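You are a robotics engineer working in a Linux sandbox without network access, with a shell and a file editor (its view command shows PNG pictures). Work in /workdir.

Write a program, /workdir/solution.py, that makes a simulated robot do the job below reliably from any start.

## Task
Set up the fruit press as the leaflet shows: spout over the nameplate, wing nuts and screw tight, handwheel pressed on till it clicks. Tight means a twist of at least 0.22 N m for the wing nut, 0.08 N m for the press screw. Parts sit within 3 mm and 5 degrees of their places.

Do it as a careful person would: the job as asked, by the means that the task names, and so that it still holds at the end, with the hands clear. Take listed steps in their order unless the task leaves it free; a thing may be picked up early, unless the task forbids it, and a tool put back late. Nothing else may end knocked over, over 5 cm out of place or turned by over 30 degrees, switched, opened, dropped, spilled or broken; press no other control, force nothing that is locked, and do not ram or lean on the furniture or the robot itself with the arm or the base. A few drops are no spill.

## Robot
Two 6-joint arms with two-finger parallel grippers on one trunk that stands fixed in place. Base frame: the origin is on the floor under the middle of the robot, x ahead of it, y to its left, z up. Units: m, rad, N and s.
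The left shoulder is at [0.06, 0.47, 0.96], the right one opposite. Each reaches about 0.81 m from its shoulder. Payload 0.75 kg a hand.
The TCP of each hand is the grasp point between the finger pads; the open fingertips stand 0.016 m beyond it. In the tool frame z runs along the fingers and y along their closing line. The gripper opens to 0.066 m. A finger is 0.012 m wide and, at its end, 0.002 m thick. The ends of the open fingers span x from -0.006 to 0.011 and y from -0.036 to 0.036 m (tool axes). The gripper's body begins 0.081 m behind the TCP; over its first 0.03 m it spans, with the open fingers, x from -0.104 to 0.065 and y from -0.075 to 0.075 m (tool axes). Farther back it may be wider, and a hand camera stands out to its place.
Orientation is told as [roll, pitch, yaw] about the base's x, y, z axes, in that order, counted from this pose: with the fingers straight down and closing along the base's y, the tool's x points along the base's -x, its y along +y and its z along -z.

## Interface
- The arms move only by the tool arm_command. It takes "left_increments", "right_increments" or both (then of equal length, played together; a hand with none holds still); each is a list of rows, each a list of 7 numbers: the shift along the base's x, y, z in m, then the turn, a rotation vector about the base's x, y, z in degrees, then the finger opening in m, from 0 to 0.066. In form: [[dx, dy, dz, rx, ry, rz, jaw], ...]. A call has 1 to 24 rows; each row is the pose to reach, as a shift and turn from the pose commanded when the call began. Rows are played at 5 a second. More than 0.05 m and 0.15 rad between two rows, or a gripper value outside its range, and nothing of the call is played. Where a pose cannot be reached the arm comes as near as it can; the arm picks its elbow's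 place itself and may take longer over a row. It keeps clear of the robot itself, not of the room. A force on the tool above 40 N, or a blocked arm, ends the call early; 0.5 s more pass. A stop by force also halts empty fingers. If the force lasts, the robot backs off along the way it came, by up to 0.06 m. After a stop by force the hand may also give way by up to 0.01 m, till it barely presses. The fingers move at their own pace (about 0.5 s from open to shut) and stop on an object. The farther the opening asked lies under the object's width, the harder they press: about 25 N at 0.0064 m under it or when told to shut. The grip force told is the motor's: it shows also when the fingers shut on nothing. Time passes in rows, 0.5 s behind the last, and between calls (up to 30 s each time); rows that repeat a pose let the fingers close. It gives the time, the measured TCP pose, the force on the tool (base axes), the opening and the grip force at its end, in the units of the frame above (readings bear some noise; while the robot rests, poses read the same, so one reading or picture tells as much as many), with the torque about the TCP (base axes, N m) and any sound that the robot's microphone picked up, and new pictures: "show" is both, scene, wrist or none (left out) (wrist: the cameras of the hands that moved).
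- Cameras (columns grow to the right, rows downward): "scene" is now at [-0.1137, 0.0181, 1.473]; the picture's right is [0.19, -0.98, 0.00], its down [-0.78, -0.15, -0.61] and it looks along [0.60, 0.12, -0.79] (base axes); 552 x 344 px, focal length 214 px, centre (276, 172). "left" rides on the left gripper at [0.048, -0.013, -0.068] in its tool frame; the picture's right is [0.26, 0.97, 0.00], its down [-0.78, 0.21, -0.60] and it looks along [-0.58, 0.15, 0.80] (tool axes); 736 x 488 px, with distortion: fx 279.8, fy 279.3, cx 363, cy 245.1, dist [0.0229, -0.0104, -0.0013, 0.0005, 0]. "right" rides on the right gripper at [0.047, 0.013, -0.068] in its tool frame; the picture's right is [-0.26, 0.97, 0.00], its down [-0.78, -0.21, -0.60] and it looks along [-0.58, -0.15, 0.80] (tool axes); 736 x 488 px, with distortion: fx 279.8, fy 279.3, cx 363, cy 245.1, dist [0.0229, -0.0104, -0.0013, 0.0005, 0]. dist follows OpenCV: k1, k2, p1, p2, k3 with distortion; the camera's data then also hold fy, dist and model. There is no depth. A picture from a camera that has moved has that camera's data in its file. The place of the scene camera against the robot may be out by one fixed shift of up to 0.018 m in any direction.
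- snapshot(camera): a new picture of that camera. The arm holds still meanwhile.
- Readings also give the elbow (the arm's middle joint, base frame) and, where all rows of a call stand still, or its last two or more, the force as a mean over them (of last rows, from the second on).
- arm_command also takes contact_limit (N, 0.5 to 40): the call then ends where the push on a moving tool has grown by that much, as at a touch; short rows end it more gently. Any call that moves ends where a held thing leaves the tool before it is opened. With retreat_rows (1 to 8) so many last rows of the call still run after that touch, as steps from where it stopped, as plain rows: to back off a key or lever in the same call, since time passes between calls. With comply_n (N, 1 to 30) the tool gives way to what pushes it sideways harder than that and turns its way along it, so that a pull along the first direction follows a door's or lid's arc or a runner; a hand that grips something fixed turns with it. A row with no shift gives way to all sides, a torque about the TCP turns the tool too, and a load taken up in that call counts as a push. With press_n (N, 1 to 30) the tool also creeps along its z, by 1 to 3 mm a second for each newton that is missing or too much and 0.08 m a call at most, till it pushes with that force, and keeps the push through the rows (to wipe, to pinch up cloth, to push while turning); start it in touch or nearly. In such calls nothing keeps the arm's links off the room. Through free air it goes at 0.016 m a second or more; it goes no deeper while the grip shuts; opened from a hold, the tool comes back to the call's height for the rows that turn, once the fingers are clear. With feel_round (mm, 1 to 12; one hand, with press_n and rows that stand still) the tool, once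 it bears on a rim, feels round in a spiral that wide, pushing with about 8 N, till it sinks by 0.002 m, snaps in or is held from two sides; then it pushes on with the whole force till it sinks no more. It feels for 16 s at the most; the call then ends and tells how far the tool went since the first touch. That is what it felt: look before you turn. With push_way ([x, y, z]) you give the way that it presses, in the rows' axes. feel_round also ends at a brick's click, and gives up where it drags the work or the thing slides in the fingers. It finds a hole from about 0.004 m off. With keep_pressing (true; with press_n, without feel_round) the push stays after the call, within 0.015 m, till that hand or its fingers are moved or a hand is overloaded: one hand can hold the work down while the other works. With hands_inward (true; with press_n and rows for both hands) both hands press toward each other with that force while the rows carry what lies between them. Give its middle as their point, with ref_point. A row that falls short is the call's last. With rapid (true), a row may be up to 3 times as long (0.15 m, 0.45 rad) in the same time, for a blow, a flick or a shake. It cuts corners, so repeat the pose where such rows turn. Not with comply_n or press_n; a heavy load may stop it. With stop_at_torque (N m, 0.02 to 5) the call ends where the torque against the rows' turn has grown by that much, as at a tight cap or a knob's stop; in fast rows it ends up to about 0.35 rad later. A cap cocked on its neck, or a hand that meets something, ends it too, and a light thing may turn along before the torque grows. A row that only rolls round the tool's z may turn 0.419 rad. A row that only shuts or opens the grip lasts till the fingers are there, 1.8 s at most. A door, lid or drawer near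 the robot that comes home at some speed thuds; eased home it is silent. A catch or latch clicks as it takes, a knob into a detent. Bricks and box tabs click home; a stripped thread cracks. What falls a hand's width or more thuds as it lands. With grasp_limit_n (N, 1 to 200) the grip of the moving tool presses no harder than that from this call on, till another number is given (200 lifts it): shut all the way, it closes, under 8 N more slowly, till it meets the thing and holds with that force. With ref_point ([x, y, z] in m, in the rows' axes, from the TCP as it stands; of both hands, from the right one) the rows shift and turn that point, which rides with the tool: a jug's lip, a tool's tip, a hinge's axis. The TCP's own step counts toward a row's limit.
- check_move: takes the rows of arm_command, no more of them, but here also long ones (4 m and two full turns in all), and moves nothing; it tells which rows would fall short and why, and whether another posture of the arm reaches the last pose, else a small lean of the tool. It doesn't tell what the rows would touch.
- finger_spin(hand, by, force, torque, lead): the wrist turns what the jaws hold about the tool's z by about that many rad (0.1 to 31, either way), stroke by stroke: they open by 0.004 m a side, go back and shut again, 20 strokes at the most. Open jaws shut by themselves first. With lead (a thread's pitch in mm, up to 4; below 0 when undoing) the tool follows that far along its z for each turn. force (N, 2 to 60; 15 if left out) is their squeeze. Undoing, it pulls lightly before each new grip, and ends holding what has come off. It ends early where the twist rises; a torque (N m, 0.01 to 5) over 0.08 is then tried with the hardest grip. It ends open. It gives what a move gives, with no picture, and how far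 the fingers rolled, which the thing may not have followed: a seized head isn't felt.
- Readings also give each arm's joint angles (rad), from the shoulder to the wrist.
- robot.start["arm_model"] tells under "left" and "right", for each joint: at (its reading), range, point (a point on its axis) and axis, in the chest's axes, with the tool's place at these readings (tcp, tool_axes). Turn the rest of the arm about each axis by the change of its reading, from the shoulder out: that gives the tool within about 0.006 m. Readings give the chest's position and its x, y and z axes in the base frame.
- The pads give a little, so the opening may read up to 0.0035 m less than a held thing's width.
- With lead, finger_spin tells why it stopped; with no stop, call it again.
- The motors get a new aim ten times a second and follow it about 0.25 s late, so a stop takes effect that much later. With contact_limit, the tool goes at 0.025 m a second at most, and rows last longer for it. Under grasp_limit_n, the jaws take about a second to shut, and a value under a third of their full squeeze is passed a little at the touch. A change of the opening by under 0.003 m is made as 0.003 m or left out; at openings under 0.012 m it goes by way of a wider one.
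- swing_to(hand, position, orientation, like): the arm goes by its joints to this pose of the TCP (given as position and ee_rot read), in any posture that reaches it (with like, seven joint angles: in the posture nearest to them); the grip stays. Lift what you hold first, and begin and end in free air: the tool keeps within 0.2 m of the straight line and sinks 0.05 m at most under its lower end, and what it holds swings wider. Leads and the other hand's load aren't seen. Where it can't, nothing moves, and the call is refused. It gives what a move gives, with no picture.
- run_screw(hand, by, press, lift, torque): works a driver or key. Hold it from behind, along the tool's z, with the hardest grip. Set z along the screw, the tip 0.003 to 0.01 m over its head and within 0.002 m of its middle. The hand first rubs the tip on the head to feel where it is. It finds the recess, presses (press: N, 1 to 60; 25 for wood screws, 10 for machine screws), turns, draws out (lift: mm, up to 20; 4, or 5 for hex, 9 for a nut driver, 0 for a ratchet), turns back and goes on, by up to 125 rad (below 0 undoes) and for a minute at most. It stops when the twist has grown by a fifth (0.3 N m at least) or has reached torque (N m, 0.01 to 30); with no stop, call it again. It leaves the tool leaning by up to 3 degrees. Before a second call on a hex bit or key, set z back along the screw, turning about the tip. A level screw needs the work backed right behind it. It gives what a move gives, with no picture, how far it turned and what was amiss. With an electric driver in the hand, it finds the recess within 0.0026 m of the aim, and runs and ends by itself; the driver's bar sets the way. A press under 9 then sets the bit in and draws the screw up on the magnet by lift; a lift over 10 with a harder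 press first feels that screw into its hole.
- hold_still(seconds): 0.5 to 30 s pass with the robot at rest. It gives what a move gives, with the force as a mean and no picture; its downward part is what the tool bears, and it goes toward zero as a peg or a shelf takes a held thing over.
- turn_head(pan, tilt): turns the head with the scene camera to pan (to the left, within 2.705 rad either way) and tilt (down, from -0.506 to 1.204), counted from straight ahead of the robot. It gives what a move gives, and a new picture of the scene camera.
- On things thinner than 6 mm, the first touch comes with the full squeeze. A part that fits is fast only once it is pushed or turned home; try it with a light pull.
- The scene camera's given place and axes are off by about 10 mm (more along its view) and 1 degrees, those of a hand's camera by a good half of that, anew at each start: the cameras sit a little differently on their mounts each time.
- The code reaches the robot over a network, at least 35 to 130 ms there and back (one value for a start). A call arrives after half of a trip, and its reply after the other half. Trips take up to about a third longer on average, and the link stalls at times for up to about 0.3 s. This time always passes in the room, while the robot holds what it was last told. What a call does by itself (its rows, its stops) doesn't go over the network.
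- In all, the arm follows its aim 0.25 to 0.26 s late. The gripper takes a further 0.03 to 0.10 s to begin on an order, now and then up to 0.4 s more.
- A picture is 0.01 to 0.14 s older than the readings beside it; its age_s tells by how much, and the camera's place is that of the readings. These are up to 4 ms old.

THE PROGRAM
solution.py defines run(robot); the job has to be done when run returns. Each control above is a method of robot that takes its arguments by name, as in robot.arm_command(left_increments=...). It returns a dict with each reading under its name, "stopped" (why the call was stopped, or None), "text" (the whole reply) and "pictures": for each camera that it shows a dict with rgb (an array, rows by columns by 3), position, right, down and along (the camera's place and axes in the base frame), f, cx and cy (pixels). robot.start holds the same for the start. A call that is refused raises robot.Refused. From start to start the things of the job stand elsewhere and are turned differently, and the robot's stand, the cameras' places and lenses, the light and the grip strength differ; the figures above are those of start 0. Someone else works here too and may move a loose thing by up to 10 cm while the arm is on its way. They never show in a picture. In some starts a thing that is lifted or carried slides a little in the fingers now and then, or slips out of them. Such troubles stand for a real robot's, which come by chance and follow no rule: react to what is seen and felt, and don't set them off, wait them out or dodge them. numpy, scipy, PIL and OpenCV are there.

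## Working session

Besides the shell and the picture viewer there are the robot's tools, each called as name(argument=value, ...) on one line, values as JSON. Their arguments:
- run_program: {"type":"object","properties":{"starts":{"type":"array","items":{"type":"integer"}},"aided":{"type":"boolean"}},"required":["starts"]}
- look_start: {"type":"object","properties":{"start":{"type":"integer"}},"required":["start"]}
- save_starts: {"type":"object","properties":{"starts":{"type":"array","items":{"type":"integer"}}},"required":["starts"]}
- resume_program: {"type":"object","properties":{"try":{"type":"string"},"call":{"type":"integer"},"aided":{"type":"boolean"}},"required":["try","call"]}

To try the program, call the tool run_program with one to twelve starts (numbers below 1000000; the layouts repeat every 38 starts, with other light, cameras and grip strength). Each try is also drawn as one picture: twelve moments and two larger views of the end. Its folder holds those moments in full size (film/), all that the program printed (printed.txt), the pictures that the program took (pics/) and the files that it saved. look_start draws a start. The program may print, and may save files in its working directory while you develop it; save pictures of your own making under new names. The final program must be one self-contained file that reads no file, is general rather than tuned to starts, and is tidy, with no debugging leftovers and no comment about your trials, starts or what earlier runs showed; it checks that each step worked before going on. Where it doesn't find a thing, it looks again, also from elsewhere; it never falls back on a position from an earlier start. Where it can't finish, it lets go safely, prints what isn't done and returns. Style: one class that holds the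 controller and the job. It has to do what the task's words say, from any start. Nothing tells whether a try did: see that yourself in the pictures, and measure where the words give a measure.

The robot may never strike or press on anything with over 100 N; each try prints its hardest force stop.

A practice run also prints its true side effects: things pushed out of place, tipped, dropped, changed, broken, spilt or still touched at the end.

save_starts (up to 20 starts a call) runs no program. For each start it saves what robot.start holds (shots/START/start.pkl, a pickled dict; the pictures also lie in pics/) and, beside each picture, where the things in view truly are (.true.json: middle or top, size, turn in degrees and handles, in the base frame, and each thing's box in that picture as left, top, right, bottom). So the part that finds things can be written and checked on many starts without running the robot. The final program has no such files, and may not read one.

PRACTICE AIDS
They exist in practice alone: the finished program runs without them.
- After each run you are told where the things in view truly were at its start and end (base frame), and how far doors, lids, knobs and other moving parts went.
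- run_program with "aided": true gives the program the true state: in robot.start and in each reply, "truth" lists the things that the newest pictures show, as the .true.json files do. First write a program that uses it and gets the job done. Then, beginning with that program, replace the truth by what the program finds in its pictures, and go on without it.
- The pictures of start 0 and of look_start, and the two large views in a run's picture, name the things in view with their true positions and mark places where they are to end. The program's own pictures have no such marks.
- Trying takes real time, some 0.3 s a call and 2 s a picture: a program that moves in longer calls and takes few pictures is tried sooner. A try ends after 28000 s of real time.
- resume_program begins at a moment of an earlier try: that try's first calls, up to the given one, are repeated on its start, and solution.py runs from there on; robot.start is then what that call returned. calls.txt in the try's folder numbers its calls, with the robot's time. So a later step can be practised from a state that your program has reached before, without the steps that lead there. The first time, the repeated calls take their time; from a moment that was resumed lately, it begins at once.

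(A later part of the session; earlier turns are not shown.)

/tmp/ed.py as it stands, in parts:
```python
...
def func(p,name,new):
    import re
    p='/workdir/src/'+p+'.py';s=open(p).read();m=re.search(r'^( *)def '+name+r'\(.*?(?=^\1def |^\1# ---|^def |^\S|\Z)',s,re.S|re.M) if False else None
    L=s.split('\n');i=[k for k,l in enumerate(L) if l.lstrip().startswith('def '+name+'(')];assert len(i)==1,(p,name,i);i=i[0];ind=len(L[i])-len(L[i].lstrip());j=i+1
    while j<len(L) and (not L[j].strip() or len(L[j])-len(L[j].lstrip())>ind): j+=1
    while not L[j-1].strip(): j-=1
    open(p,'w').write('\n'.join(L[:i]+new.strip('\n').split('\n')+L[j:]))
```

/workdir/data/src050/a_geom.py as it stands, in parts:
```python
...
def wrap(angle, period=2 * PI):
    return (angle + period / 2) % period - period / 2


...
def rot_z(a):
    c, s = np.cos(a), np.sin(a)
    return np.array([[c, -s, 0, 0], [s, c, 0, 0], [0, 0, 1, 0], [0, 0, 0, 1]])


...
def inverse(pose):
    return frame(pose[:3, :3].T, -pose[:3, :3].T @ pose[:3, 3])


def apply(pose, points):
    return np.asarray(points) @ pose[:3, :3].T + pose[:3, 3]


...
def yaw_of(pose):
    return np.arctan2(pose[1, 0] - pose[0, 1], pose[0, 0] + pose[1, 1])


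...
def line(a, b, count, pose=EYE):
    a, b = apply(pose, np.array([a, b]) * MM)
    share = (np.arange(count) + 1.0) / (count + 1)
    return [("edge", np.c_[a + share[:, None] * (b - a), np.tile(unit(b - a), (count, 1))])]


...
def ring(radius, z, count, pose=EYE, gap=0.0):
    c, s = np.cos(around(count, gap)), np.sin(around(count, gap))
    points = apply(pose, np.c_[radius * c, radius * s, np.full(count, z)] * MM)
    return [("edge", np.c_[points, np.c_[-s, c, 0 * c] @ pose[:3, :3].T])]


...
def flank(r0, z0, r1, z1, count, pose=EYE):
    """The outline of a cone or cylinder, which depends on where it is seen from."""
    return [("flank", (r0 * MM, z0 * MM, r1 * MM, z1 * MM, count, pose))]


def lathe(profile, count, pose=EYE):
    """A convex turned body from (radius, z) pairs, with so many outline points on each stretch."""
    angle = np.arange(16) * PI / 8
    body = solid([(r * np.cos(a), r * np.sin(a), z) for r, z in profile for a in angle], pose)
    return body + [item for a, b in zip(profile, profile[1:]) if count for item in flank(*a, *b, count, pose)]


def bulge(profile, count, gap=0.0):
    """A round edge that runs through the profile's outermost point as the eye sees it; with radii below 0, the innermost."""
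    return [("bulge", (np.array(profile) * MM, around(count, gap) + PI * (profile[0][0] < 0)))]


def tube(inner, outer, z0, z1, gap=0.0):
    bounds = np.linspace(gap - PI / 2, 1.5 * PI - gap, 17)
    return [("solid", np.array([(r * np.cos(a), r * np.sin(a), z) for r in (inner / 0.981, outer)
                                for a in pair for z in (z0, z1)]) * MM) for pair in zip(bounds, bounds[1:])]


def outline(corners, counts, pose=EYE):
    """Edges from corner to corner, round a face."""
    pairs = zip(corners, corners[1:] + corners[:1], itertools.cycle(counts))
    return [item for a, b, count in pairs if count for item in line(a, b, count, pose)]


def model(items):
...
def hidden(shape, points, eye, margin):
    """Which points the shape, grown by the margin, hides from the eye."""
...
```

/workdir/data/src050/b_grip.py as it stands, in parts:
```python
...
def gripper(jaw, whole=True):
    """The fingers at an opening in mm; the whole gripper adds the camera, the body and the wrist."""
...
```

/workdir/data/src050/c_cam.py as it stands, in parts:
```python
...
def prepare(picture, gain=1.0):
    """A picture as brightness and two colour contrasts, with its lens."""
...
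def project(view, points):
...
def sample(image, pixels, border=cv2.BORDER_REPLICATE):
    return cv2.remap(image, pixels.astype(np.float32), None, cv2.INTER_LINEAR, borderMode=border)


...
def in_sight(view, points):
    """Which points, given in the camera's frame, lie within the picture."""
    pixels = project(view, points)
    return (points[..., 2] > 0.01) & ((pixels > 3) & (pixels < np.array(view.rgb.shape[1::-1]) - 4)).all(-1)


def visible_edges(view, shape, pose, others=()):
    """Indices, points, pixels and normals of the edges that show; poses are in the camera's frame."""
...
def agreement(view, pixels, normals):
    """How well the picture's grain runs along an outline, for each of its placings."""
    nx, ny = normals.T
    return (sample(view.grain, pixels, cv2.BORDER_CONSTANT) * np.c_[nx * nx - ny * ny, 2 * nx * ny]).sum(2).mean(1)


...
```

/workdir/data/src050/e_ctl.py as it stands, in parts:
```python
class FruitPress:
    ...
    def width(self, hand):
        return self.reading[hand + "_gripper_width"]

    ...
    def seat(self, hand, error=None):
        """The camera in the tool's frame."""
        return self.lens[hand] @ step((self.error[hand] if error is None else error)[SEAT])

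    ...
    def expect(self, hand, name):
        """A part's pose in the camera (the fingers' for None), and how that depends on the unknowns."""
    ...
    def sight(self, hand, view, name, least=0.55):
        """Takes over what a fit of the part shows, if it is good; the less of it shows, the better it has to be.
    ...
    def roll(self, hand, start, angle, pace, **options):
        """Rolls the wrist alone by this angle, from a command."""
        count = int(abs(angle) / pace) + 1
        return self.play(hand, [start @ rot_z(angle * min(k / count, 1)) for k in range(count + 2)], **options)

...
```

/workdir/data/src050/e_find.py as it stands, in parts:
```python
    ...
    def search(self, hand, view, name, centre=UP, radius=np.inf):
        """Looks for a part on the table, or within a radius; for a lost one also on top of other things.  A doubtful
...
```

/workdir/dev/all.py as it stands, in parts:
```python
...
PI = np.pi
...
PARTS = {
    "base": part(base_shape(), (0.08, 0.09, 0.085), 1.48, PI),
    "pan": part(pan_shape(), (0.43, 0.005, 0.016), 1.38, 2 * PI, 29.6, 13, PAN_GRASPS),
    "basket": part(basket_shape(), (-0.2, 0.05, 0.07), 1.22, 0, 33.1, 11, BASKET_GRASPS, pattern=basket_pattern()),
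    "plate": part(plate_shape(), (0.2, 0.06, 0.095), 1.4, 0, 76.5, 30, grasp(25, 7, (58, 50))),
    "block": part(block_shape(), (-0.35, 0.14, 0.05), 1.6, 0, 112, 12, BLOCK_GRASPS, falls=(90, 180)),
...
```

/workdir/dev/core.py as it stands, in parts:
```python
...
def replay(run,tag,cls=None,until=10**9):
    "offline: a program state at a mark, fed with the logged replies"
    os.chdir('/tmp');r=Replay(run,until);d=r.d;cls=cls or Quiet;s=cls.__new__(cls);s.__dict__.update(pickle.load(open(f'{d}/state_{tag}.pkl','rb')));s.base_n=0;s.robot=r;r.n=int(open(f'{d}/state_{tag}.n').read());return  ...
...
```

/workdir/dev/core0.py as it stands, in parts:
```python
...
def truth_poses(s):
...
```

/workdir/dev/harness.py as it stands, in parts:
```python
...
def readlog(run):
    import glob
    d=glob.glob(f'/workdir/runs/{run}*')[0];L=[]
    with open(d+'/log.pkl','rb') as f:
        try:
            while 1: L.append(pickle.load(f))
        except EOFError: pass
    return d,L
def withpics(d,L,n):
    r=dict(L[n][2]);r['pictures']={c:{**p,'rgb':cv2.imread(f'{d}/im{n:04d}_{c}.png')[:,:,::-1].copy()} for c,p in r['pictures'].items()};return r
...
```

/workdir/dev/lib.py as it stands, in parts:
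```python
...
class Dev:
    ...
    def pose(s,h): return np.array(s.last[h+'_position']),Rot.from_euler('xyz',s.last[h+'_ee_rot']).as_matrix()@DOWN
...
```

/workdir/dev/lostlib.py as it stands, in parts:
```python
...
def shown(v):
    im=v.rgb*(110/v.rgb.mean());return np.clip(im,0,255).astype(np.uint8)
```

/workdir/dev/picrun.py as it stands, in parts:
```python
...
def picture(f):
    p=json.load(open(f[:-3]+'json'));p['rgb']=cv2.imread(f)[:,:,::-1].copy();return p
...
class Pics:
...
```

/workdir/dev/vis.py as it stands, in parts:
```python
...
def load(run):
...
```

View /workdir/dev/v.png

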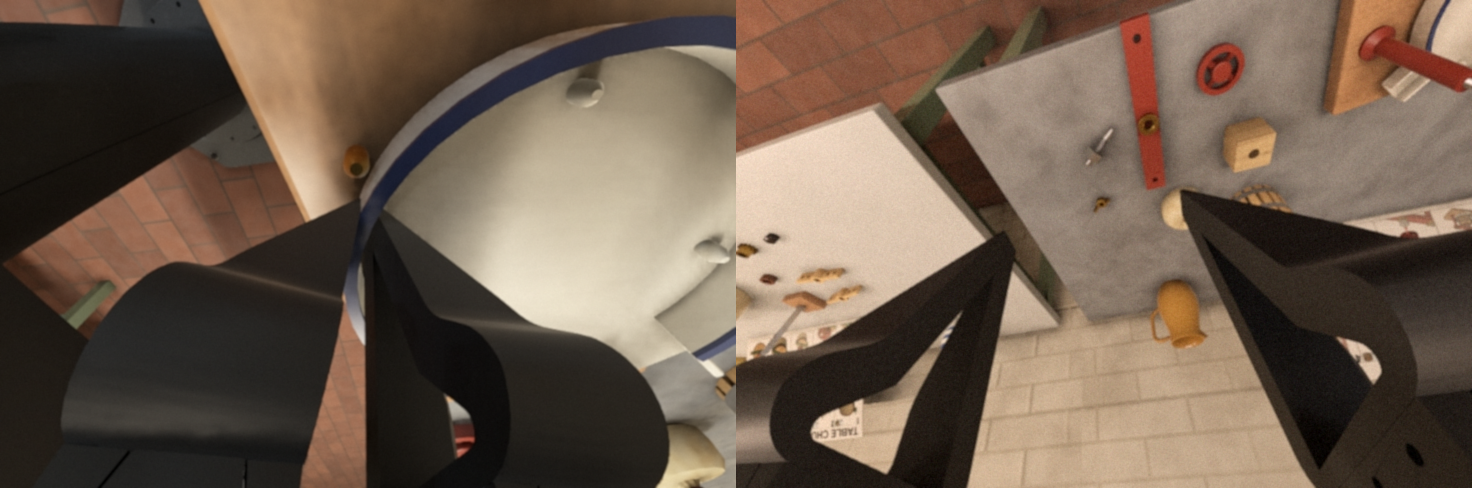

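```bash
cd /workdir; cat dev/harness.py; cat dev/picrun.py; cat dev/t55.py; cat dev/two.sh; ls runs | wc -l; for d in runs/*; do [ -f $d/log.pkl ] && echo -n "$(basename $d) "; done; df -h /workdir | tail -1
```

```text
import pickle,cv2,numpy as np,time,traceback
np.set_printoptions(precision=4,suppress=True,linewidth=170)
class Logger:
    "robot proxy: logs all calls for offline replay"
    def __init__(s,robot):
        s._r=robot;s.Refused=robot.Refused;s.start=robot.start;s.log=[];s.truth={};s._f=open('log.pkl','wb');s.n=-1;s._note('start',{},robot.start)
    def _note(s,name,kw,r):
        s.n+=1;r=dict(r);pics=r.get('pictures') or {}
        for c,p in pics.items(): cv2.imwrite(f'im{s.n:04d}_{c}.png',p['rgb'][:,:,::-1])
        r['pictures']={c:{k:v for k,v in p.items() if k!='rgb'} for c,p in pics.items()}
        pickle.dump((name,kw,r),s._f);s._f.flush()
    def __getattr__(s,name):
        def f(**kw):
            r=getattr(s._r,name)(**kw);s._note(name,kw,r);return r
        return f
def readlog(run):
    import glob
    d=glob.glob(f'/workdir/runs/{run}*')[0];L=[]
    with open(d+'/log.pkl','rb') as f:
        try:
            while 1: L.append(pickle.load(f))
        except EOFError: pass
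    return d,L
def withpics(d,L,n):
    r=dict(L[n][2]);r['pictures']={c:{**p,'rgb':cv2.imread(f'{d}/im{n:04d}_{c}.png')[:,:,::-1].copy()} for c,p in r['pictures'].items()};return r
class End(BaseException): pass
class Replay:
    class Refused(Exception): pass
    def __init__(s,run,until=10**9): s.d,s.L=readlog(run);s.n=0;s.until=until;s.start=withpics(s.d,s.L,0)
    def __getattr__(s,name):
        def f(**kw):
            s.n+=1
            if s.n>=len(s.L) or s.n>s.until: raise End()
            if s.L[s.n][0]!=name: print('DIVERGED at',s.n,name,s.L[s.n][0]);raise End()
            return withpics(s.d,s.L,s.n)
        return f
NAMES={'press base':'base','juice pan':'pan','slatted basket':'basket','apple pulp bag':'bag','pressing plate':'plate','thrust block':'block','press beam':'beam','wing nut':'nut','press screw':'screw','handwheel':'wheel','screw holder':'holder'}
def mosaic(ims,out='/workdir/dev/v.png',cols=3):
    H=max(i.shape[0] for i in ims);W=max(i.shape[1] for i in ims)
    ims=[cv2.copyMakeBorder(i,0,H-i.shape[0],0,W-i.shape[1],cv2.BORDER_CONSTANT) for i in ims]
    while len(ims)%cols: ims.append(ims[0]*0)
    cv2.imwrite(out,np.vstack([np.hstack(ims[i:i+cols]) for i in range(0,len(ims),cols)]))
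def overlay(rgb,pixels,scale=2,box=None,label='',centre=None):
    im=cv2.resize(rgb[:,:,::-1],None,fx=scale,fy=scale,interpolation=cv2.INTER_CUBIC)
    for u in pixels: cv2.circle(im,tuple(((u+.5)*scale*8-4).astype(int)),7,(0,255,0),-1,cv2.LINE_AA,3)
    if box:
        c=np.array(centre)*scale if centre is not None else (pixels.min(0)+pixels.max(0))/2*scale if len(pixels) else np.array([300,200])
        im=cv2.getRectSubPix(im,box,tuple(map(float,c)))
    im=cv2.rotate(im,cv2.ROTATE_180);cv2.putText(im,str(label),(3,14),0,.5,(0,255,255),1);return im
"offline: feeds the pictures of an unlogged try to the finder"
from core import *
import json
def picture(f):
    p=json.load(open(f[:-3]+'json'));p['rgb']=cv2.imread(f)[:,:,::-1].copy();return p
def fake(run,s0):
    d=glob.glob(f'/workdir/runs/{run}*')[0]+'/pics/'
    return d
LENS={'left':([0.048,-0.013,-0.068],[0.26,0.97,0],[-0.78,0.21,-0.60],[-0.58,0.15,0.80])}
class Pics:
    Refused=RuntimeError
    def __init__(s,start):
        s.start=start;s.n=0
    def snapshot(s,camera): return {'pictures':{camera:s.pic},'text':''}
def reading_for(s,hand,pic):
    T=camera_pose(pic)@inverse(s.lens[hand]);q=backward(hand,T)*MIRROR[hand]
    s.reading={**s.reading,hand+'_position':T[:3,3],hand+'_ee_rot':Rotation.from_matrix((T@rot_y(PI))[:3,:3]).as_euler('xyz'),hand+'_joint angles':np.insert(q,2,0)}
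def feed(run,start,upto=10**9,cls=Quiet):
    st=pickle.load(open(f'/workdir/shots/{start}/start.pkl','rb'));r=Pics(st);s=cls(r)
    d=glob.glob(f'/workdir/runs/{run}_start{start}')[0]+'/pics/'
    for f in sorted(glob.glob(d+'*t.png'),key=lambda f:int(os.path.basename(f).split('_')[0]))[2:]:
        n,hand=os.path.basename(f)[:-4].split('_');r.n=int(n)
        if r.n>upto: break
        r.pic=picture(f);reading_for(s,hand,r.pic);yield s,hand
"offline survey on the first pass of stored runs: what is found, and how far off"
from picrun import *
import importlib.util
part_=int(sys.argv[1]);OLD=len(sys.argv)>2 and sys.argv[2]=='old'
if OLD:
    spec=importlib.util.spec_from_file_location('old','/workdir/data/sol046.py');old=importlib.util.module_from_spec(spec);spec.loader.exec_module(old);cls=old.FruitPress
else:
    class cls(Quiet): verbose=False
def logged(d):
    run=os.path.basename(d);d,L=readlog(run);r=Pics(withpics(d,L,0));s=cls(r);k=0;prev=''
    for n,(name,kw,rep) in enumerate(L[:260]):
        if 'left_position' in rep: s.reading=rep
        if name=='snapshot' and prev!='snapshot':
            hand=kw['camera'];m=n;tot=0.
            while L[m][0]=='snapshot': p=withpics(d,L,m)['pictures'][hand];tot=tot+p['rgb'].astype(np.float32);m+=1
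            r.pic={**p,'rgb':tot*(1 if tot.mean()>80 or m==n+1 else 1.001*80/tot.mean())};r.n=n;yield s,hand
        prev=name
jobs={}
for d in sorted(glob.glob('/workdir/runs/0[34]*')):
    s0=int(d.split('start')[1]);run=os.path.basename(d)[:3]
    if os.path.exists(d+'/state_partsf.pkl'): jobs[s0]=('log',d)
    elif run in('044','046') and os.path.exists(f'/workdir/shots/{s0}'): jobs[s0]=('pic',run)
for s0,(kind,d) in sorted(jobs.items())[part_::2]:
    k=0;t=time.time();last=None
    for s,hand in (logged(d) if kind=='log' else feed(d,s0,cls=cls)):
        key=tuple(np.round(s.reading[hand+'_position'],3))
        if key==last: continue
        last=key;s.scan(hand);k+=1
        if k==12: break
    T=truth_poses(s0);err={}
    for n,p in s.where.items():
        err[n]=min(np.hypot(*(p[:2,3]-T[m][:2,3])) if m in T else .099 for m in (NUTS if n in NUTS else [n]))*1e3
    print(s0,kind,'missing',s.missing(),'median %.1f'%np.median(list(err.values())),{n:round(e) for n,e in err.items() if e>14},round(time.time()-t),flush=True)
export OMP_NUM_THREADS=1 OPENBLAS_NUM_THREADS=1; cd /workdir/dev; (python3 $1 0 $2 > /tmp/o1 2>&1 & python3 $1 1 $2 >/tmp/o2 2>&1; wait); cat /tmp/o1 /tmp/o2
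187
005_start8 006_start8 007_start18 008_start19 010_start2 011_start18 012_start18 013_start16 013_start25 013_start3 014_start18 015_start18 016_start18 017_start56 017_start94 018_start132 018_start56 018_start94 019_start94 020_start94 021_start94 022_start94 023_start94 025_start94 026_start94 027_start11 028_start94 029_start94 030_start94 031_start94 032_start94 033_start10 033_start24 033_start4 034_start38 034_start43 034_start46 034_start49 034_start53 034_start55 034_start57 034_start61 034_start63 034_start64 034_start66 034_start75 035_start114 035_start117 035_start124 035_start132 036_start117 037_start114 037_start115 037_start116 037_start118 037_start124 037_start132 038_start152 038_start154 038_start156 038_start157 038_start158 038_start159 038_start160 038_start161 038_start162 038_start163 038_start164 038_start165 039_start190 039_start192 039_start193 039_start194 039_start195 039_start198 039_start200 039_start201 039_start202 039_start204 039_start205 039_start206 040_start228 040_start233 040_start239 040_start243 041_start245 041_start247 041_start248 041_start249 041_start250 041_start251 041_start252 041_start253 041_start254 041_start255 041_start256 041_start277 042_start257 042_start258 042_start259 042_start260 042_start261 042_start262 042_start263 042_start264 042_start265 042_start283 042_start286 042_start289 043_start304 043_start305 043_start307 043_start310 043_start312 043_start314 043_start317 043_start320 043_start323 043_start326 043_start329 043_start336 045_start1000 045_start1003 045_start1004 045_start1007 045_start1008 045_start340 045_start341 045_start342 045_start343 045_start344 045_start345 045_start346 /dev/vda        252G   14G   68G  17% /
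```

```bash
cd /workdir; sed -n 120,283p src/a_geom.py; for d in runs/04[46]*; do echo $d $(ls $d/pics 2>/dev/null | wc -l); done
```

```text
def pointing(position, azimuth, lean=0.0, spin=0.0):
    """A tool pose with the fingers down, leaning toward the azimuth and spun about its own z."""
    return at(*position, azimuth) @ rot_y(PI - lean) @ rot_z(spin)


# ---------------------------------------------------------------- arms

HANDS = ("left", "right")
SHOULDER = {"left": np.array([0.06, 0.47, 0.96]), "right": np.array([0.06, -0.47, 0.96])}
MIRROR = {"left": np.array([-1, 1, 1, -1, 1, -1]), "right": np.ones(6)}
UPPER_ARM, ELBOW_BEND, FOREARM, HAND = np.hypot(0.06, 0.3), np.arctan2(0.06, 0.3), 0.3, 0.1997
LOWEST = np.array([-1.9, -1.7, 0.3, -2.0, 0.25, -2.85])
HIGHEST = np.array([1.9, 1.15, 2.9, 2.0, 2.1, 2.85])


def elbow_frame(hand, q):
    return at(*SHOULDER[hand], q[0]) @ rot_y(q[1]) @ at(0.06, 0, 0.3) @ rot_y(q[2])


def forward(hand, q):
    return elbow_frame(hand, q) @ at(z=FOREARM, yaw=q[3]) @ rot_y(q[4]) @ at(z=HAND, yaw=q[5])


def forearm_clearance(hand, q, points):
    """How far the forearm keeps from those of the points that are high enough to matter."""
    x, y, z = apply(inverse(elbow_frame(hand, q)), points[points[:, 2] > TABLE + 0.1]).T
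    return np.sqrt(x**2 + y**2 + (z - np.clip(z, 0, FOREARM)) ** 2).min(initial=1.0) - 0.035


def backward(hand, pose):
    """The joint angles for a tool pose; beyond reach, those of the stretched arm."""
    wrist = pose[:3, 3] - HAND * pose[:3, 2] - SHOULDER[hand]
    elbow = np.arccos(np.clip((wrist @ wrist - UPPER_ARM**2 - FOREARM**2) / (2 * UPPER_ARM * FOREARM), -1, 1))
    upper = np.arctan2(np.hypot(*wrist[:2]), wrist[2])
    upper -= np.arctan2(FOREARM * np.sin(elbow), UPPER_ARM + FOREARM * np.cos(elbow))
    waist = np.arctan2(wrist[1], wrist[0])
    rest = (rot_z(waist) @ rot_y(upper + elbow)).T[:3, :3] @ pose[:3, :3]
    return np.array([waist, upper - ELBOW_BEND, elbow + ELBOW_BEND, np.arctan2(rest[1, 2], rest[0, 2]),
                     np.arccos(np.clip(rest[2, 2], -1, 1)), np.arctan2(rest[2, 1], -rest[2, 0])])


def leeway(q):
    """How far the joints are from their limits, the stretched elbow and the straight wrist (rad)."""
    return min((q - LOWEST).min(), (HIGHEST - q).min(), q[2] - ELBOW_BEND - 0.42)


# ---------------------------------------------------------------- shapes (given in mm)


def line(a, b, count, pose=EYE):
    a, b = apply(pose, np.array([a, b]) * MM)
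    share = (np.arange(count) + 1.0) / (count + 1)
    return [("edge", np.c_[a + share[:, None] * (b - a), np.tile(unit(b - a), (count, 1))])]


def around(count, gap=0.0):
    """Angles all round, but for a gap of this half angle toward -y."""
    return gap - PI / 2 + (np.arange(count) + 0.5) / count * (2 * PI - 2 * gap)


def ring(radius, z, count, pose=EYE, gap=0.0):
    c, s = np.cos(around(count, gap)), np.sin(around(count, gap))
    points = apply(pose, np.c_[radius * c, radius * s, np.full(count, z)] * MM)
    return [("edge", np.c_[points, np.c_[-s, c, 0 * c] @ pose[:3, :3].T])]


def underside(items):
    """Edges that count only when they are seen from below; from above they are lost in the shadow."""
    return [("under", points) for _, points in items]


def solid(corners, pose=EYE):
    return [("solid", apply(pose, np.array(corners) * MM))]


def box(x, y, z, pose=EYE):
    return solid(list(itertools.product(x, y, z)), pose)


def flank(r0, z0, r1, z1, count, pose=EYE):
    """The outline of a cone or cylinder, which depends on where it is seen from."""
    return [("flank", (r0 * MM, z0 * MM, r1 * MM, z1 * MM, count, pose))]


def lathe(profile, count, pose=EYE):
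    """A convex turned body from (radius, z) pairs, with so many outline points on each stretch."""
    angle = np.arange(16) * PI / 8
    body = solid([(r * np.cos(a), r * np.sin(a), z) for r, z in profile for a in angle], pose)
    return body + [item for a, b in zip(profile, profile[1:]) if count for item in flank(*a, *b, count, pose)]


def bulge(profile, count, gap=0.0):
    """A round edge that runs through the profile's outermost point as the eye sees it; with radii below 0, the innermost."""
    return [("bulge", (np.array(profile) * MM, around(count, gap) + PI * (profile[0][0] < 0)))]


def tube(inner, outer, z0, z1, gap=0.0):
    bounds = np.linspace(gap - PI / 2, 1.5 * PI - gap, 17)
    return [("solid", np.array([(r * np.cos(a), r * np.sin(a), z) for r in (inner / 0.981, outer)
                                for a in pair for z in (z0, z1)]) * MM) for pair in zip(bounds, bounds[1:])]


def outline(corners, counts, pose=EYE):
    """Edges from corner to corner, round a face."""
    pairs = zip(corners, corners[1:] + corners[:1], itertools.cycle(counts))
    return [item for a, b, count in pairs if count for item in line(a, b, count, pose)]


def model(items):
    def of(kind):
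        return [value for key, value in items if key == kind]

    faces, cloud = [], []
    for corners in of("solid"):
        hull = ConvexHull(corners)
        faces.append(hull.equations[np.unique(hull.equations.round(4), axis=0, return_index=True)[1]])
        for a, b in corners[np.unique(np.sort(hull.simplices[:, [0, 1, 1, 2, 2, 0]].reshape(-1, 2)), axis=0)]:
            cloud.append(np.linspace(a, b, int(np.linalg.norm(b - a) / 0.004) + 2))
    cloud = np.vstack(cloud)
    cloud = cloud[np.unique((cloud / 0.004).round(), axis=0, return_index=True)[1]]
    return Record(edges=np.vstack(of("edge") + [np.zeros((0, 6))]), under=of("under"), flanks=of("flank"), bulges=of("bulge"),
                  cloud=cloud, solids=of("solid"), corners=np.vstack(of("solid")), faces=np.vstack(faces).astype(np.float32),
                  first=np.cumsum([0] + [len(f) for f in faces[:-1]]))


def distance(shape, points):
    """How far each point is outside the shape, at the least."""
    beyond = points.astype(np.float32) @ shape.faces[:, :3].T + shape.faces[:, 3]
    return np.maximum.reduceat(beyond, shape.first, 1).min(1)


def hidden(shape, points, eye, margin):
    """Which points the shape, grown by the margin, hides from the eye."""
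    if not len(points):
        return np.zeros(0, bool)
    normals = shape.faces[:, :3].T
    beyond = points.astype(np.float32) @ normals + shape.faces[:, 3] - np.float32(margin)
    rate = (eye - points).astype(np.float32) @ normals
    reach = -beyond / np.where(np.abs(rate) < 1e-9, np.float32(1e-9), rate)
    enter = np.maximum.reduceat(np.where(rate < 0, reach, 0), shape.first, 1)
    leave = np.minimum.reduceat(np.where(rate >= 0, reach, 1), shape.first, 1)
    return (np.maximum(enter, 0) < np.minimum(leave, 1)).any(1)


def contour(shape, eye):
    """Points and directions of all edges and outlines, for an eye given in the shape's frame."""
    pieces = [shape.edges] + shape.under * bool(eye[2] < 0.03)
    for r0, z0, r1, z1, count, pose in shape.flanks:
        seen = (eye - pose[:3, 3]) @ pose[:3, :3]
        cosine = (r0 + (r1 - r0) / (z1 - z0) * (seen[2] - z0)) / max(np.hypot(*seen[:2]), 1e-9)
        share = (np.arange(count)[:, None] + 1.0) / (count + 1) if abs(cosine) < 1 else np.full((count, 1), np.nan)
        for side in (1, -1):
            angle = np.arctan2(seen[1], seen[0]) + side * np.arccos(np.clip(cosine, -1, 1))
            a, b = apply(pose, [(r * np.cos(angle), r * np.sin(angle), z) for r, z in ((r0, z0), (r1, z1))])
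            pieces.append(np.c_[a + share * (b - a), np.tile(unit(b - a), (count, 1))])
    for profile, angle in shape.bulges:
        c, s = np.cos(angle), np.sin(angle)
        out = np.arctan2(profile[:, 0] - (eye[0] * c + eye[1] * s)[:, None], eye[2] - profile[:, 1])
        r, z = profile[out.argmax(1)].T
        pieces.append(np.c_[r * c, r * s, z, -s, c, 0 * c])
    return np.vstack(pieces)


runs/044_start1000 0
runs/044_start1001 0
runs/044_start1002 0
runs/044_start1003 1
runs/044_start1004 0
runs/044_start1005 0
runs/044_start1006 0
runs/044_start1007 0
runs/044_start1008 0
runs/044_start1009 0
runs/044_start1010 0
runs/044_start1011 0
runs/046_start1012 0
runs/046_start1013 0
runs/046_start1014 0
runs/046_start1015 0
runs/046_start1016 0
runs/046_start1017 0
runs/046_start1018 0
runs/046_start1019 0
runs/046_start1020 0
runs/046_start1021 0
runs/046_start1022 0
runs/046_start1023 0
```

```bash
cd /workdir/dev; ls ../runs/043_start304 | grep -v '^im'; cat > t56.py <<'E'
"collects pan views (on the table, on the base) from logged runs"
from picrun import *
part_=int(sys.argv[1])
class cls(Quiet): verbose=False
def logged(d):
    run=os.path.basename(d);d,L=readlog(run);r=Pics(withpics(d,L,0));s=cls(r);k=0;prev=''
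    for n,(name,kw,rep) in enumerate(L[:260]):
        if 'left_position' in rep: s.reading=rep
        if name=='snapshot' and prev!='snapshot':
            hand=kw['camera'];m=n;tot=0.
            while L[m][0]=='snapshot': p=withpics(d,L,m)['pictures'][hand];tot=tot+p['rgb'].astype(np.float32);m+=1
            r.pic={**p,'rgb':tot*(1 if tot.mean()>80 or m==n+1 else 1.001*80/tot.mean())};r.n=n;yield s,hand
        prev=name
jobs={}
for d in sorted(glob.glob('/workdir/runs/04*')):
    if os.path.exists(d+'/state_partsf.pkl'): jobs[int(d.split('start')[1])]=d
out=[]
for s0,d in sorted(jobs.items())[part_::2]:
    k=0;t=time.time();last=None;T=truth_poses(s0);errs=[]
    for s,hand in logged(d):
        key=tuple(np.round(s.reading[hand+'_position'],3))
        if key==last: continue
        last=key;view=s.picture(hand);k+=1
        if 'base' in s.where: s.sight(hand,view,'base',.68)
        else: s.search(hand,view,'base')
        if s.calibrated[hand]:
            good=s.sight(hand,view,'pan',.68).good if 'pan' in s.where else s.search(hand,view,'pan')
            if good:
                e=np.degrees(wrap(yaw_of(s.where['pan'])-yaw_of(T['pan']),2*PI));errs.append(round(e))
                out.append(dict(kind='table',s0=s0,pic={**s.robot.pic,'rgb':s.robot.pic['rgb'].astype(np.float16)},pose=s.expect(hand,'pan').pose,fingers=(round(s.width(hand)/MM),inverse(s.seat(hand))),others=[(n,s.expect(hand,n).pose) for n in s.where if n!='pan'],err=e))
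        if k==12: break
    if os.path.exists(d+'/state_panp.pkl'):
        s=replay(os.path.basename(d),'panp',cls);dd,L=s.robot.d,s.robot.L;m=s.robot.n;tot=0.;hand=L[m][1].get('camera')
        while L[m][0]=='snapshot': p=withpics(dd,L,m)['pictures'][hand];tot=tot+p['rgb'].astype(np.float32);m-=1
        if hand: out.append(dict(kind='base',s0=s0,pic={**p,'rgb':tot.astype(np.float16)},pose=s.expect(hand,'pan').pose,fingers=(round(s.width(hand)/MM),inverse(s.seat(hand))),others=[('base',s.expect(hand,'base').pose)],err=0.))
    print(s0,errs,round(time.time()-t),flush=True)
pickle.dump(out,open(f'/workdir/data/pans{part_}.pkl','wb'))
E
time sh two.sh t56.py
```

```text
calls.txt
dev.txt
film.png
fits.pkl
log.pkl
printed.txt
solution.py
state_bagg.n
state_bagg.pkl
state_bagp.n
state_bagp.pkl
state_basketg.n
state_basketg.pkl
state_basketp.n
state_basketp.pkl
state_beamg.n
state_beamg.pkl
state_blockg.n
state_blockg.pkl
state_itc.n
state_itc.pkl
state_nameplatef.n
state_nameplatef.pkl
state_nut1g.n
state_nut1g.pkl
state_nut2g.n
state_nut2g.pkl
state_panp.n
state_panp.pkl
state_partsf.n
state_partsf.pkl
state_plateg.n
state_plateg.pkl
state_platep.n
state_platep.pkl
state_reachd.n
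state_reachd.pkl
state_wheelg.n
state_wheelg.pkl
state_withdraww.n
state_withdraww.pkl
228 [1, 1, 1, 1, 1, 0] 6
243 [-2, -1, 0, 0, 0, 0, 0, 0, 0] 5
247 [1, 2, 1, 1, 1, 1, 1, 1] 6
250 [0, 0, 0, -1, -1, -1, 0, -1] 5
252 [2, 0, -1, -1, -1, -1, 0, 0] 7
254 [2, 2, 2, 1, 1, 1, 1, 1] 5
256 [0, 0, 0, 0, 0, 0, 0] 5
258 [-1, -1, -1, -1, -1, 0, -1] 6
260 [1, 1, 1, 1, 1, 1, 0, 0] 6
262 [-1, 1, 1, 1, 1, 1, 1, 1] 6
264 [3, 2, 2, 1, 1, 1, 0, 0] 5
277 [-20, -21, -21, -7, -6, -4, -3, -3, -3] 5
286 [-1, 0, 1, 1, 1, 1, 0, 0] 6
304 [1, 1, 1, 1, 1, -1] 7
307 [2, 2, 2, 2, 2, 2, 0, 0] 6
312 [-2, -1, 0, 0, 0, 0, 1, 1] 6
317 [-1, 0, 0, 0, 0, 0, 0] 6
323 [2, 2, 2, 1, 1, 1, 1] 6
329 [0, 0, 0, 0, 0, 0, 0, 0] 6
340 [3, 2, 2, 1, 1, 1, 0, 0] 5
342 [1, 1, 1, 1, 1, 0] 6
344 [-89, -89, -90, -90, -90, -90, -90, -90] 7
346 [2, 2, 2, 2, 2, 2, 2] 7
1003 [-1, -1, 0, 0, 0, 0, 0, 0] 6
1007 [1, 1, 1, 2, 1, 1, 1, 1] 6
233 [-1, -1, -1, -1, -1, -1, 0] 6
245 [-1, -1, -1, -1, -1, -1, 0, 0] 5
249 [-1, 0, 0, -1, -1, -1, 1, 1] 5
251 [-1, -1, -1, -1, -1, -1, -1] 6
253 [0, 0, 0, 0, 0, 0, 0, 0] 6
255 [5, 1, 1, 1, 1, 0, 0, 0] 7
257 [3, 0, 0, 0, 0, 0, 0, 0, 0] 6
259 [1, 0, 0, 0, 0, 1] 7
261 [2, 1, 1, 1, 1, 1, 0, 0] 6
263 [2, 2, 2, 2, 2, 0] 6
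265 [0, 0, 1, 1, 1, 0, 0] 7
283 [-1, -1, -1, -1, -1, -1, 0] 5
289 [-1, -1, -1, -1, -1, -1, -1] 7
305 [-2, -1, -1, -1, -1, -1, 0, 0] 6
310 [1, 1, 1, 1, 1, 1, 1] 7
314 [-1, -1, -1, -1, 0] 7
320 [0, 0, 0, 0, 1] 6
326 [0, -1, -1, -1, -1, -1, -1, -1] 6
336 [1, 0, 1, 1, 1, 1, 0, 0] 6
341 [0, 0, 0, 0, 0, 0] 7
343 [-3, -1, -1, -1, -1, -1, 0, 0] 6
345 [2, 2, 2, 2, 2, 2, 0, 0] 5
1000 [-2, -2, -2, -2, -2, -1, -1] 7
1004 [0, 0, 0, 0, 0, 1] 7
1008 [-1, 1, 1, 1, 2, 2, 1, 1] 7
real	2m35.195s
user	4m54.662s
sys	0m6.109s
```

```bash
cd /workdir/dev; cat > t57.py <<'E'
from core import *
D=pickle.load(open('/workdir/data/pans%d.pkl'%int(sys.argv[1]),'rb'))
def spout_items():
    items = line((-12.7, -99.8, 3.5), (12.7, -99.8, 3.5), 8)
    for s in (-1, 1):
        items += line((s * 12.8, -64.1, 24), (s * 13.7, -68.6, 24), 3)
        items += outline([(s * x, y, 17.6) for x, y in ((12.7, -70), (12.7, -99.8), (15.8, -99.8), (15.8, -70))], (10, 1, 10, 0))
    return items
pan=PARTS['pan'].shape
SP=Record(**{**vars(pan),'edges':np.vstack([p for _,p in spout_items()]),'flanks':[],'bulges':[]})
ang=np.arange(180)*PI/90
res=[]
for d in D:
    view=prepare({**d['pic'],'rgb':d['pic']['rgb'].astype(np.float32)});pose=d['pose']
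    if abs(d['err'])>4: pose=pose@rot_z(-np.radians(d['err']))
    scr=[(gripper(d['fingers'][0],False),d['fingers'][1])]+[(PARTS[n].shape,p) for n,p in d['others']]
    # colour of rim
    pts=np.c_[.0677*np.sin(ang),-.0677*np.cos(ang),0*ang+.024];seen=apply(pose,pts);shown=in_sight(view,seen)
    for shape,p in scr: shown[shown]=~hidden(shape,apply(inverse(p),seen[shown]),inverse(p)[:3,3],.002)
    rgb=sample(view.rgb,project(view,seen)[None])[0]
    t=time.time();bl=Record(**{**vars(view),'grain':cv2.GaussianBlur(view.grain,(0,0),1.0)});sc=[];cnt=[]
    for a in ang:
        _,_,px,nm=visible_edges(view,SP,pose@rot_z(a),scr[:1])
        sc.append(agreement(bl,px[None],nm)[0] if len(px) else 0);cnt.append(len(px))
    res.append(dict(kind=d['kind'],s0=d['s0'],err=d['err'],rgb=rgb,shown=shown,sc=np.array(sc),cnt=np.array(cnt),dist=np.linalg.norm(pose[:3,3]),t=time.time()-t))
pickle.dump(res,open('/tmp/res%s.pkl'%sys.argv[1],'wb'))
E
time sh two.sh t57.py; python3 - <<'E'
import pickle,numpy as np,cv2
R=pickle.load(open('/tmp/res0.pkl','rb'))+pickle.load(open('/tmp/res1.pkl','rb'))
print(len(R),np.mean([r['t'] for r in R]))
R.sort(key=lambda r:(r['kind'],r['dist']))
rows=[];rows2=[]
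for r in R:
    c=r['rgb']*r['shown'][:,None]+(~r['shown'][:,None])*np.array([0,120,0]);rows.append(np.roll(c,90,0))
    rows2.append(np.roll(np.clip(r['sc']*r['cnt']/56*400,0,255)[:,None]*np.ones(3),90,0))
im=np.hstack([np.array(rows),np.array(rows2)]).clip(0,255).astype(np.uint8)
cv2.imwrite('/workdir/dev/v.png',cv2.resize(im[:,:,::-1],None,fx=3,fy=2,interpolation=0))
E
```

```text
419 0.06538534335134137
real	0m22.233s
user	0m40.438s
sys	0m1.211s
```

View /workdir/dev/v.png

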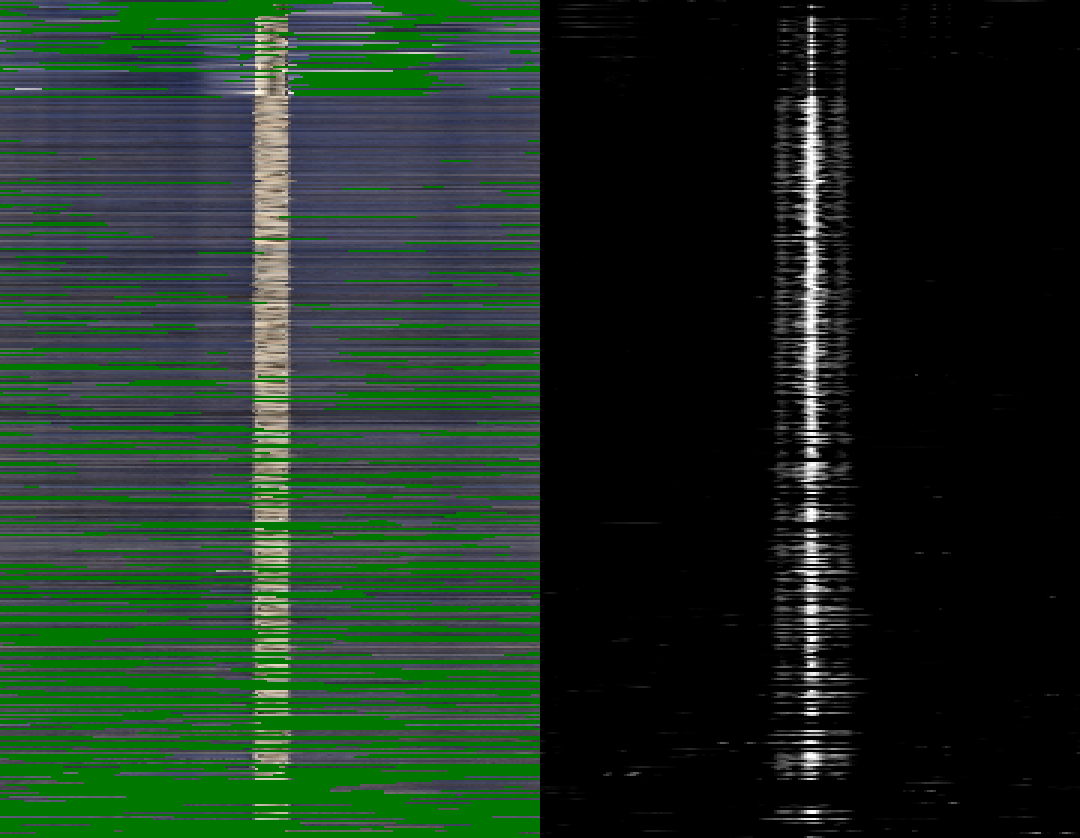

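```bash
cd /workdir/dev; python3 - <<'E'
import pickle,numpy as np
R=pickle.load(open('/tmp/res0.pkl','rb'))+pickle.load(open('/tmp/res1.pkl','rb'))
ang=(np.arange(180)*2+180)%360-180
for kind in('table','base'):
  rows=[]
  for r in R:
    if r['kind']!=kind: continue
    m=r['sc']*r['cnt']/56
    rows.append((m[abs(ang)<=4].max(),m[abs(ang)>8].max(),r['cnt'][0],r['dist'],r['s0'],ang[m.argmax()],r['sc'][0]))
  rows=np.array(rows);print(kind,len(rows))
  for th in(.2,.25,.3,.35,.4,.45): print(th,'right',((rows[:,0]>th)&(rows[:,0]>rows[:,1])).sum(),'wrong',((rows[:,1]>th)&(rows[:,1]>rows[:,0])).sum(),'wrong above',(rows[:,1]>th).sum())
  np.set_printoptions(precision=2,suppress=True,linewidth=150)
  print(rows[(rows[:,1]>.2)&(rows[:,1]>rows[:,0])])
  if kind=='base': print(rows[np.argsort(rows[:,0])][:25])
  else: print(np.percentile(rows[rows[:,2]>40,0],[0,2,5,10,50]),(rows[:,2]>40).sum(),rows[:,2].max())
E
```

```text
table 371
0.2 right 286 wrong 3 wrong above 127
0.25 right 282 wrong 2 wrong above 83
0.3 right 278 wrong 1 wrong above 48
0.35 right 270 wrong 0 wrong above 27
0.4 right 261 wrong 0 wrong above 8
0.45 right 248 wrong 0 wrong above 2
[[  0.26   0.3   23.     0.55 260.    14.     0.64]
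 [  0.     0.23   0.     0.67 245.    94.     0.  ]
 [  0.     0.31   0.     0.78 310.   150.     0.  ]]
[0.03 0.39 0.43 0.47 0.62] 262 56.0
base 48
0.2 right 34 wrong 0 wrong above 4
0.25 right 27 wrong 0 wrong above 0
0.3 right 20 wrong 0 wrong above 0
0.35 right 19 wrong 0 wrong above 0
0.4 right 17 wrong 0 wrong above 0
0.45 right 14 wrong 0 wrong above 0
[]
[[   0.      0.      0.      0.16  228.      0.      0.  ]
 [   0.      0.      0.      0.17  254.    162.      0.  ]
 [   0.      0.      0.      0.15  304.    160.      0.  ]
 [   0.      0.      0.      0.16  283.      0.      0.  ]
 [   0.      0.11    0.      0.15  310.    -80.      0.  ]
 [   0.06    0.      4.      0.16  262.      0.      0.79]
 [   0.06    0.03    4.      0.18  320.      0.      0.86]
 [   0.09    0.01    8.      0.18  326.      0.      0.61]
 [   0.09    0.09    6.      0.16 1007.     82.      0.82]
 [   0.14    0.06    9.      0.17 1004.      0.      0.87]
 [   0.14    0.02   12.      0.18  260.      0.      0.65]
 [   0.15    0.11   10.      0.15  257.      0.      0.86]
 [   0.17    0.02   13.      0.18  314.      0.      0.72]
 [   0.19    0.04   15.      0.19 1000.      0.      0.73]
 [   0.2     0.08   18.      0.17  286.      0.      0.64]
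 [   0.22    0.11   14.      0.18  345.      0.      0.86]
 [   0.23    0.07   16.      0.18  329.      0.      0.79]
 [   0.23    0.05   17.      0.19  253.      0.      0.76]
 [   0.24    0.08   18.      0.18  255.      0.      0.75]
 [   0.24    0.08   17.      0.17  343.      0.      0.8 ]
 [   0.24    0.11   16.      0.16  233.      0.      0.85]
 [   0.25    0.07   18.      0.18  305.      0.      0.79]
 [   0.26    0.12   20.      0.18  258.      0.      0.74]
 [   0.27    0.1    19.      0.17  317.      0.      0.79]
 [   0.27    0.1    20.      0.19  289.      0.      0.75]]
```

```bash
cd /workdir/dev; cat ed.py; python3 - <<'E'
from ed import *
func('b_parts','pan_shape','''def spout_items():
    """The pan's wall and its spout, with the edges of the spout alone."""
    items = tube(65.6, 70, 0, 24, 0.197) + box((-12.7, 12.7), (-99.8, -60), (0, 3.5))
    items += line((-12.7, -99.8, 3.5), (12.7, -99.8, 3.5), 8)
    for s in (-1, 1):
        items += box((s * 12.7, s * 15.8), (-99.8, -68), (0, 17.6)) + line((s * 12.8, -64.1, 24), (s * 13.7, -68.6, 24), 3)
        items += outline([(s * x, y, 17.6) for x, y in ((12.7, -70), (12.7, -99.8), (15.8, -99.8), (15.8, -70))],
                         (10, 1, 10, 0))
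    return items


def pan_shape():
    items = spout_items() + lathe([(66, 0), (66, 3.5)], 0) + flank(69.9, 0, 69.9, 22, 4) + ring(69.9, 1.4, 30, gap=0.25)
    items += bulge([(70, 22), (70, 24)], 80, 0.2) + bulge([(-65.4, 22), (-65.4, 24)], 80, 0.2)
    for x, y in itertools.product((-0.0397, 0.0397), repeat=2):
        items += lathe([(3, 3.5), (3, 9.5), (1.15, 12)], 2, at(x, y)) + ring(1.15, 12, 4, at(x, y))
    return model(items)
''')
E
git diff --stat 2>/dev/null; sed -n 15,42p ../src/b_parts.py
```

```text
def sub(p,a,b,n=1):
    p='/workdir/src/'+p+'.py';s=open(p).read();assert s.count(a)>=1,(p,a);assert n==0 or s.count(a)==n,(p,a,s.count(a));open(p,'w').write(s.replace(a,b))
def func(p,name,new):
    import re
    p='/workdir/src/'+p+'.py';s=open(p).read();m=re.search(r'^( *)def '+name+r'\(.*?(?=^\1def |^\1# ---|^def |^\S|\Z)',s,re.S|re.M) if False else None
    L=s.split('\n');i=[k for k,l in enumerate(L) if l.lstrip().startswith('def '+name+'(')];assert len(i)==1,(p,name,i);i=i[0];ind=len(L[i])-len(L[i].lstrip());j=i+1
    while j<len(L) and (not L[j].strip() or len(L[j])-len(L[j].lstrip())>ind): j+=1
    while not L[j-1].strip(): j-=1
    open(p,'w').write('\n'.join(L[:i]+new.strip('\n').split('\n')+L[j:]))
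            pin = at(side * 0.0531, y)
            items += lathe([(3.8, 29.6), (3.8, 37.4), (1.5, 41)], 2, pin) + ring(3.8, 29.6, 10, pin)
    return model(items)


def spout_items():
    """The pan's wall and its spout, with the edges of the spout alone."""
    items = tube(65.6, 70, 0, 24, 0.197) + box((-12.7, 12.7), (-99.8, -60), (0, 3.5))
    items += line((-12.7, -99.8, 3.5), (12.7, -99.8, 3.5), 8)
    for s in (-1, 1):
        items += box((s * 12.7, s * 15.8), (-99.8, -68), (0, 17.6)) + line((s * 12.8, -64.1, 24), (s * 13.7, -68.6, 24), 3)
        items += outline([(s * x, y, 17.6) for x, y in ((12.7, -70), (12.7, -99.8), (15.8, -99.8), (15.8, -70))],
                         (10, 1, 10, 0))
    return items


def pan_shape():
    items = spout_items() + lathe([(66, 0), (66, 3.5)], 0) + flank(69.9, 0, 69.9, 22, 4) + ring(69.9, 1.4, 30, gap=0.25)
    items += bulge([(70, 22), (70, 24)], 80, 0.2) + bulge([(-65.4, 22), (-65.4, 24)], 80, 0.2)
    for x, y in itertools.product((-0.0397, 0.0397), repeat=2):
        items += lathe([(3, 3.5), (3, 9.5), (1.15, 12)], 2, at(x, y)) + ring(1.15, 12, 4, at(x, y))
    return model(items)


def basket_shape():
    return model(tube(44, 50.8, 0, 69.2) + flank(50.7, 5, 50.7, 69.2, 10)
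                 + ring(43.9, 0, 30) + ring(43.9, 69.2, 71) + ring(50.7, 69.2, 71))
```

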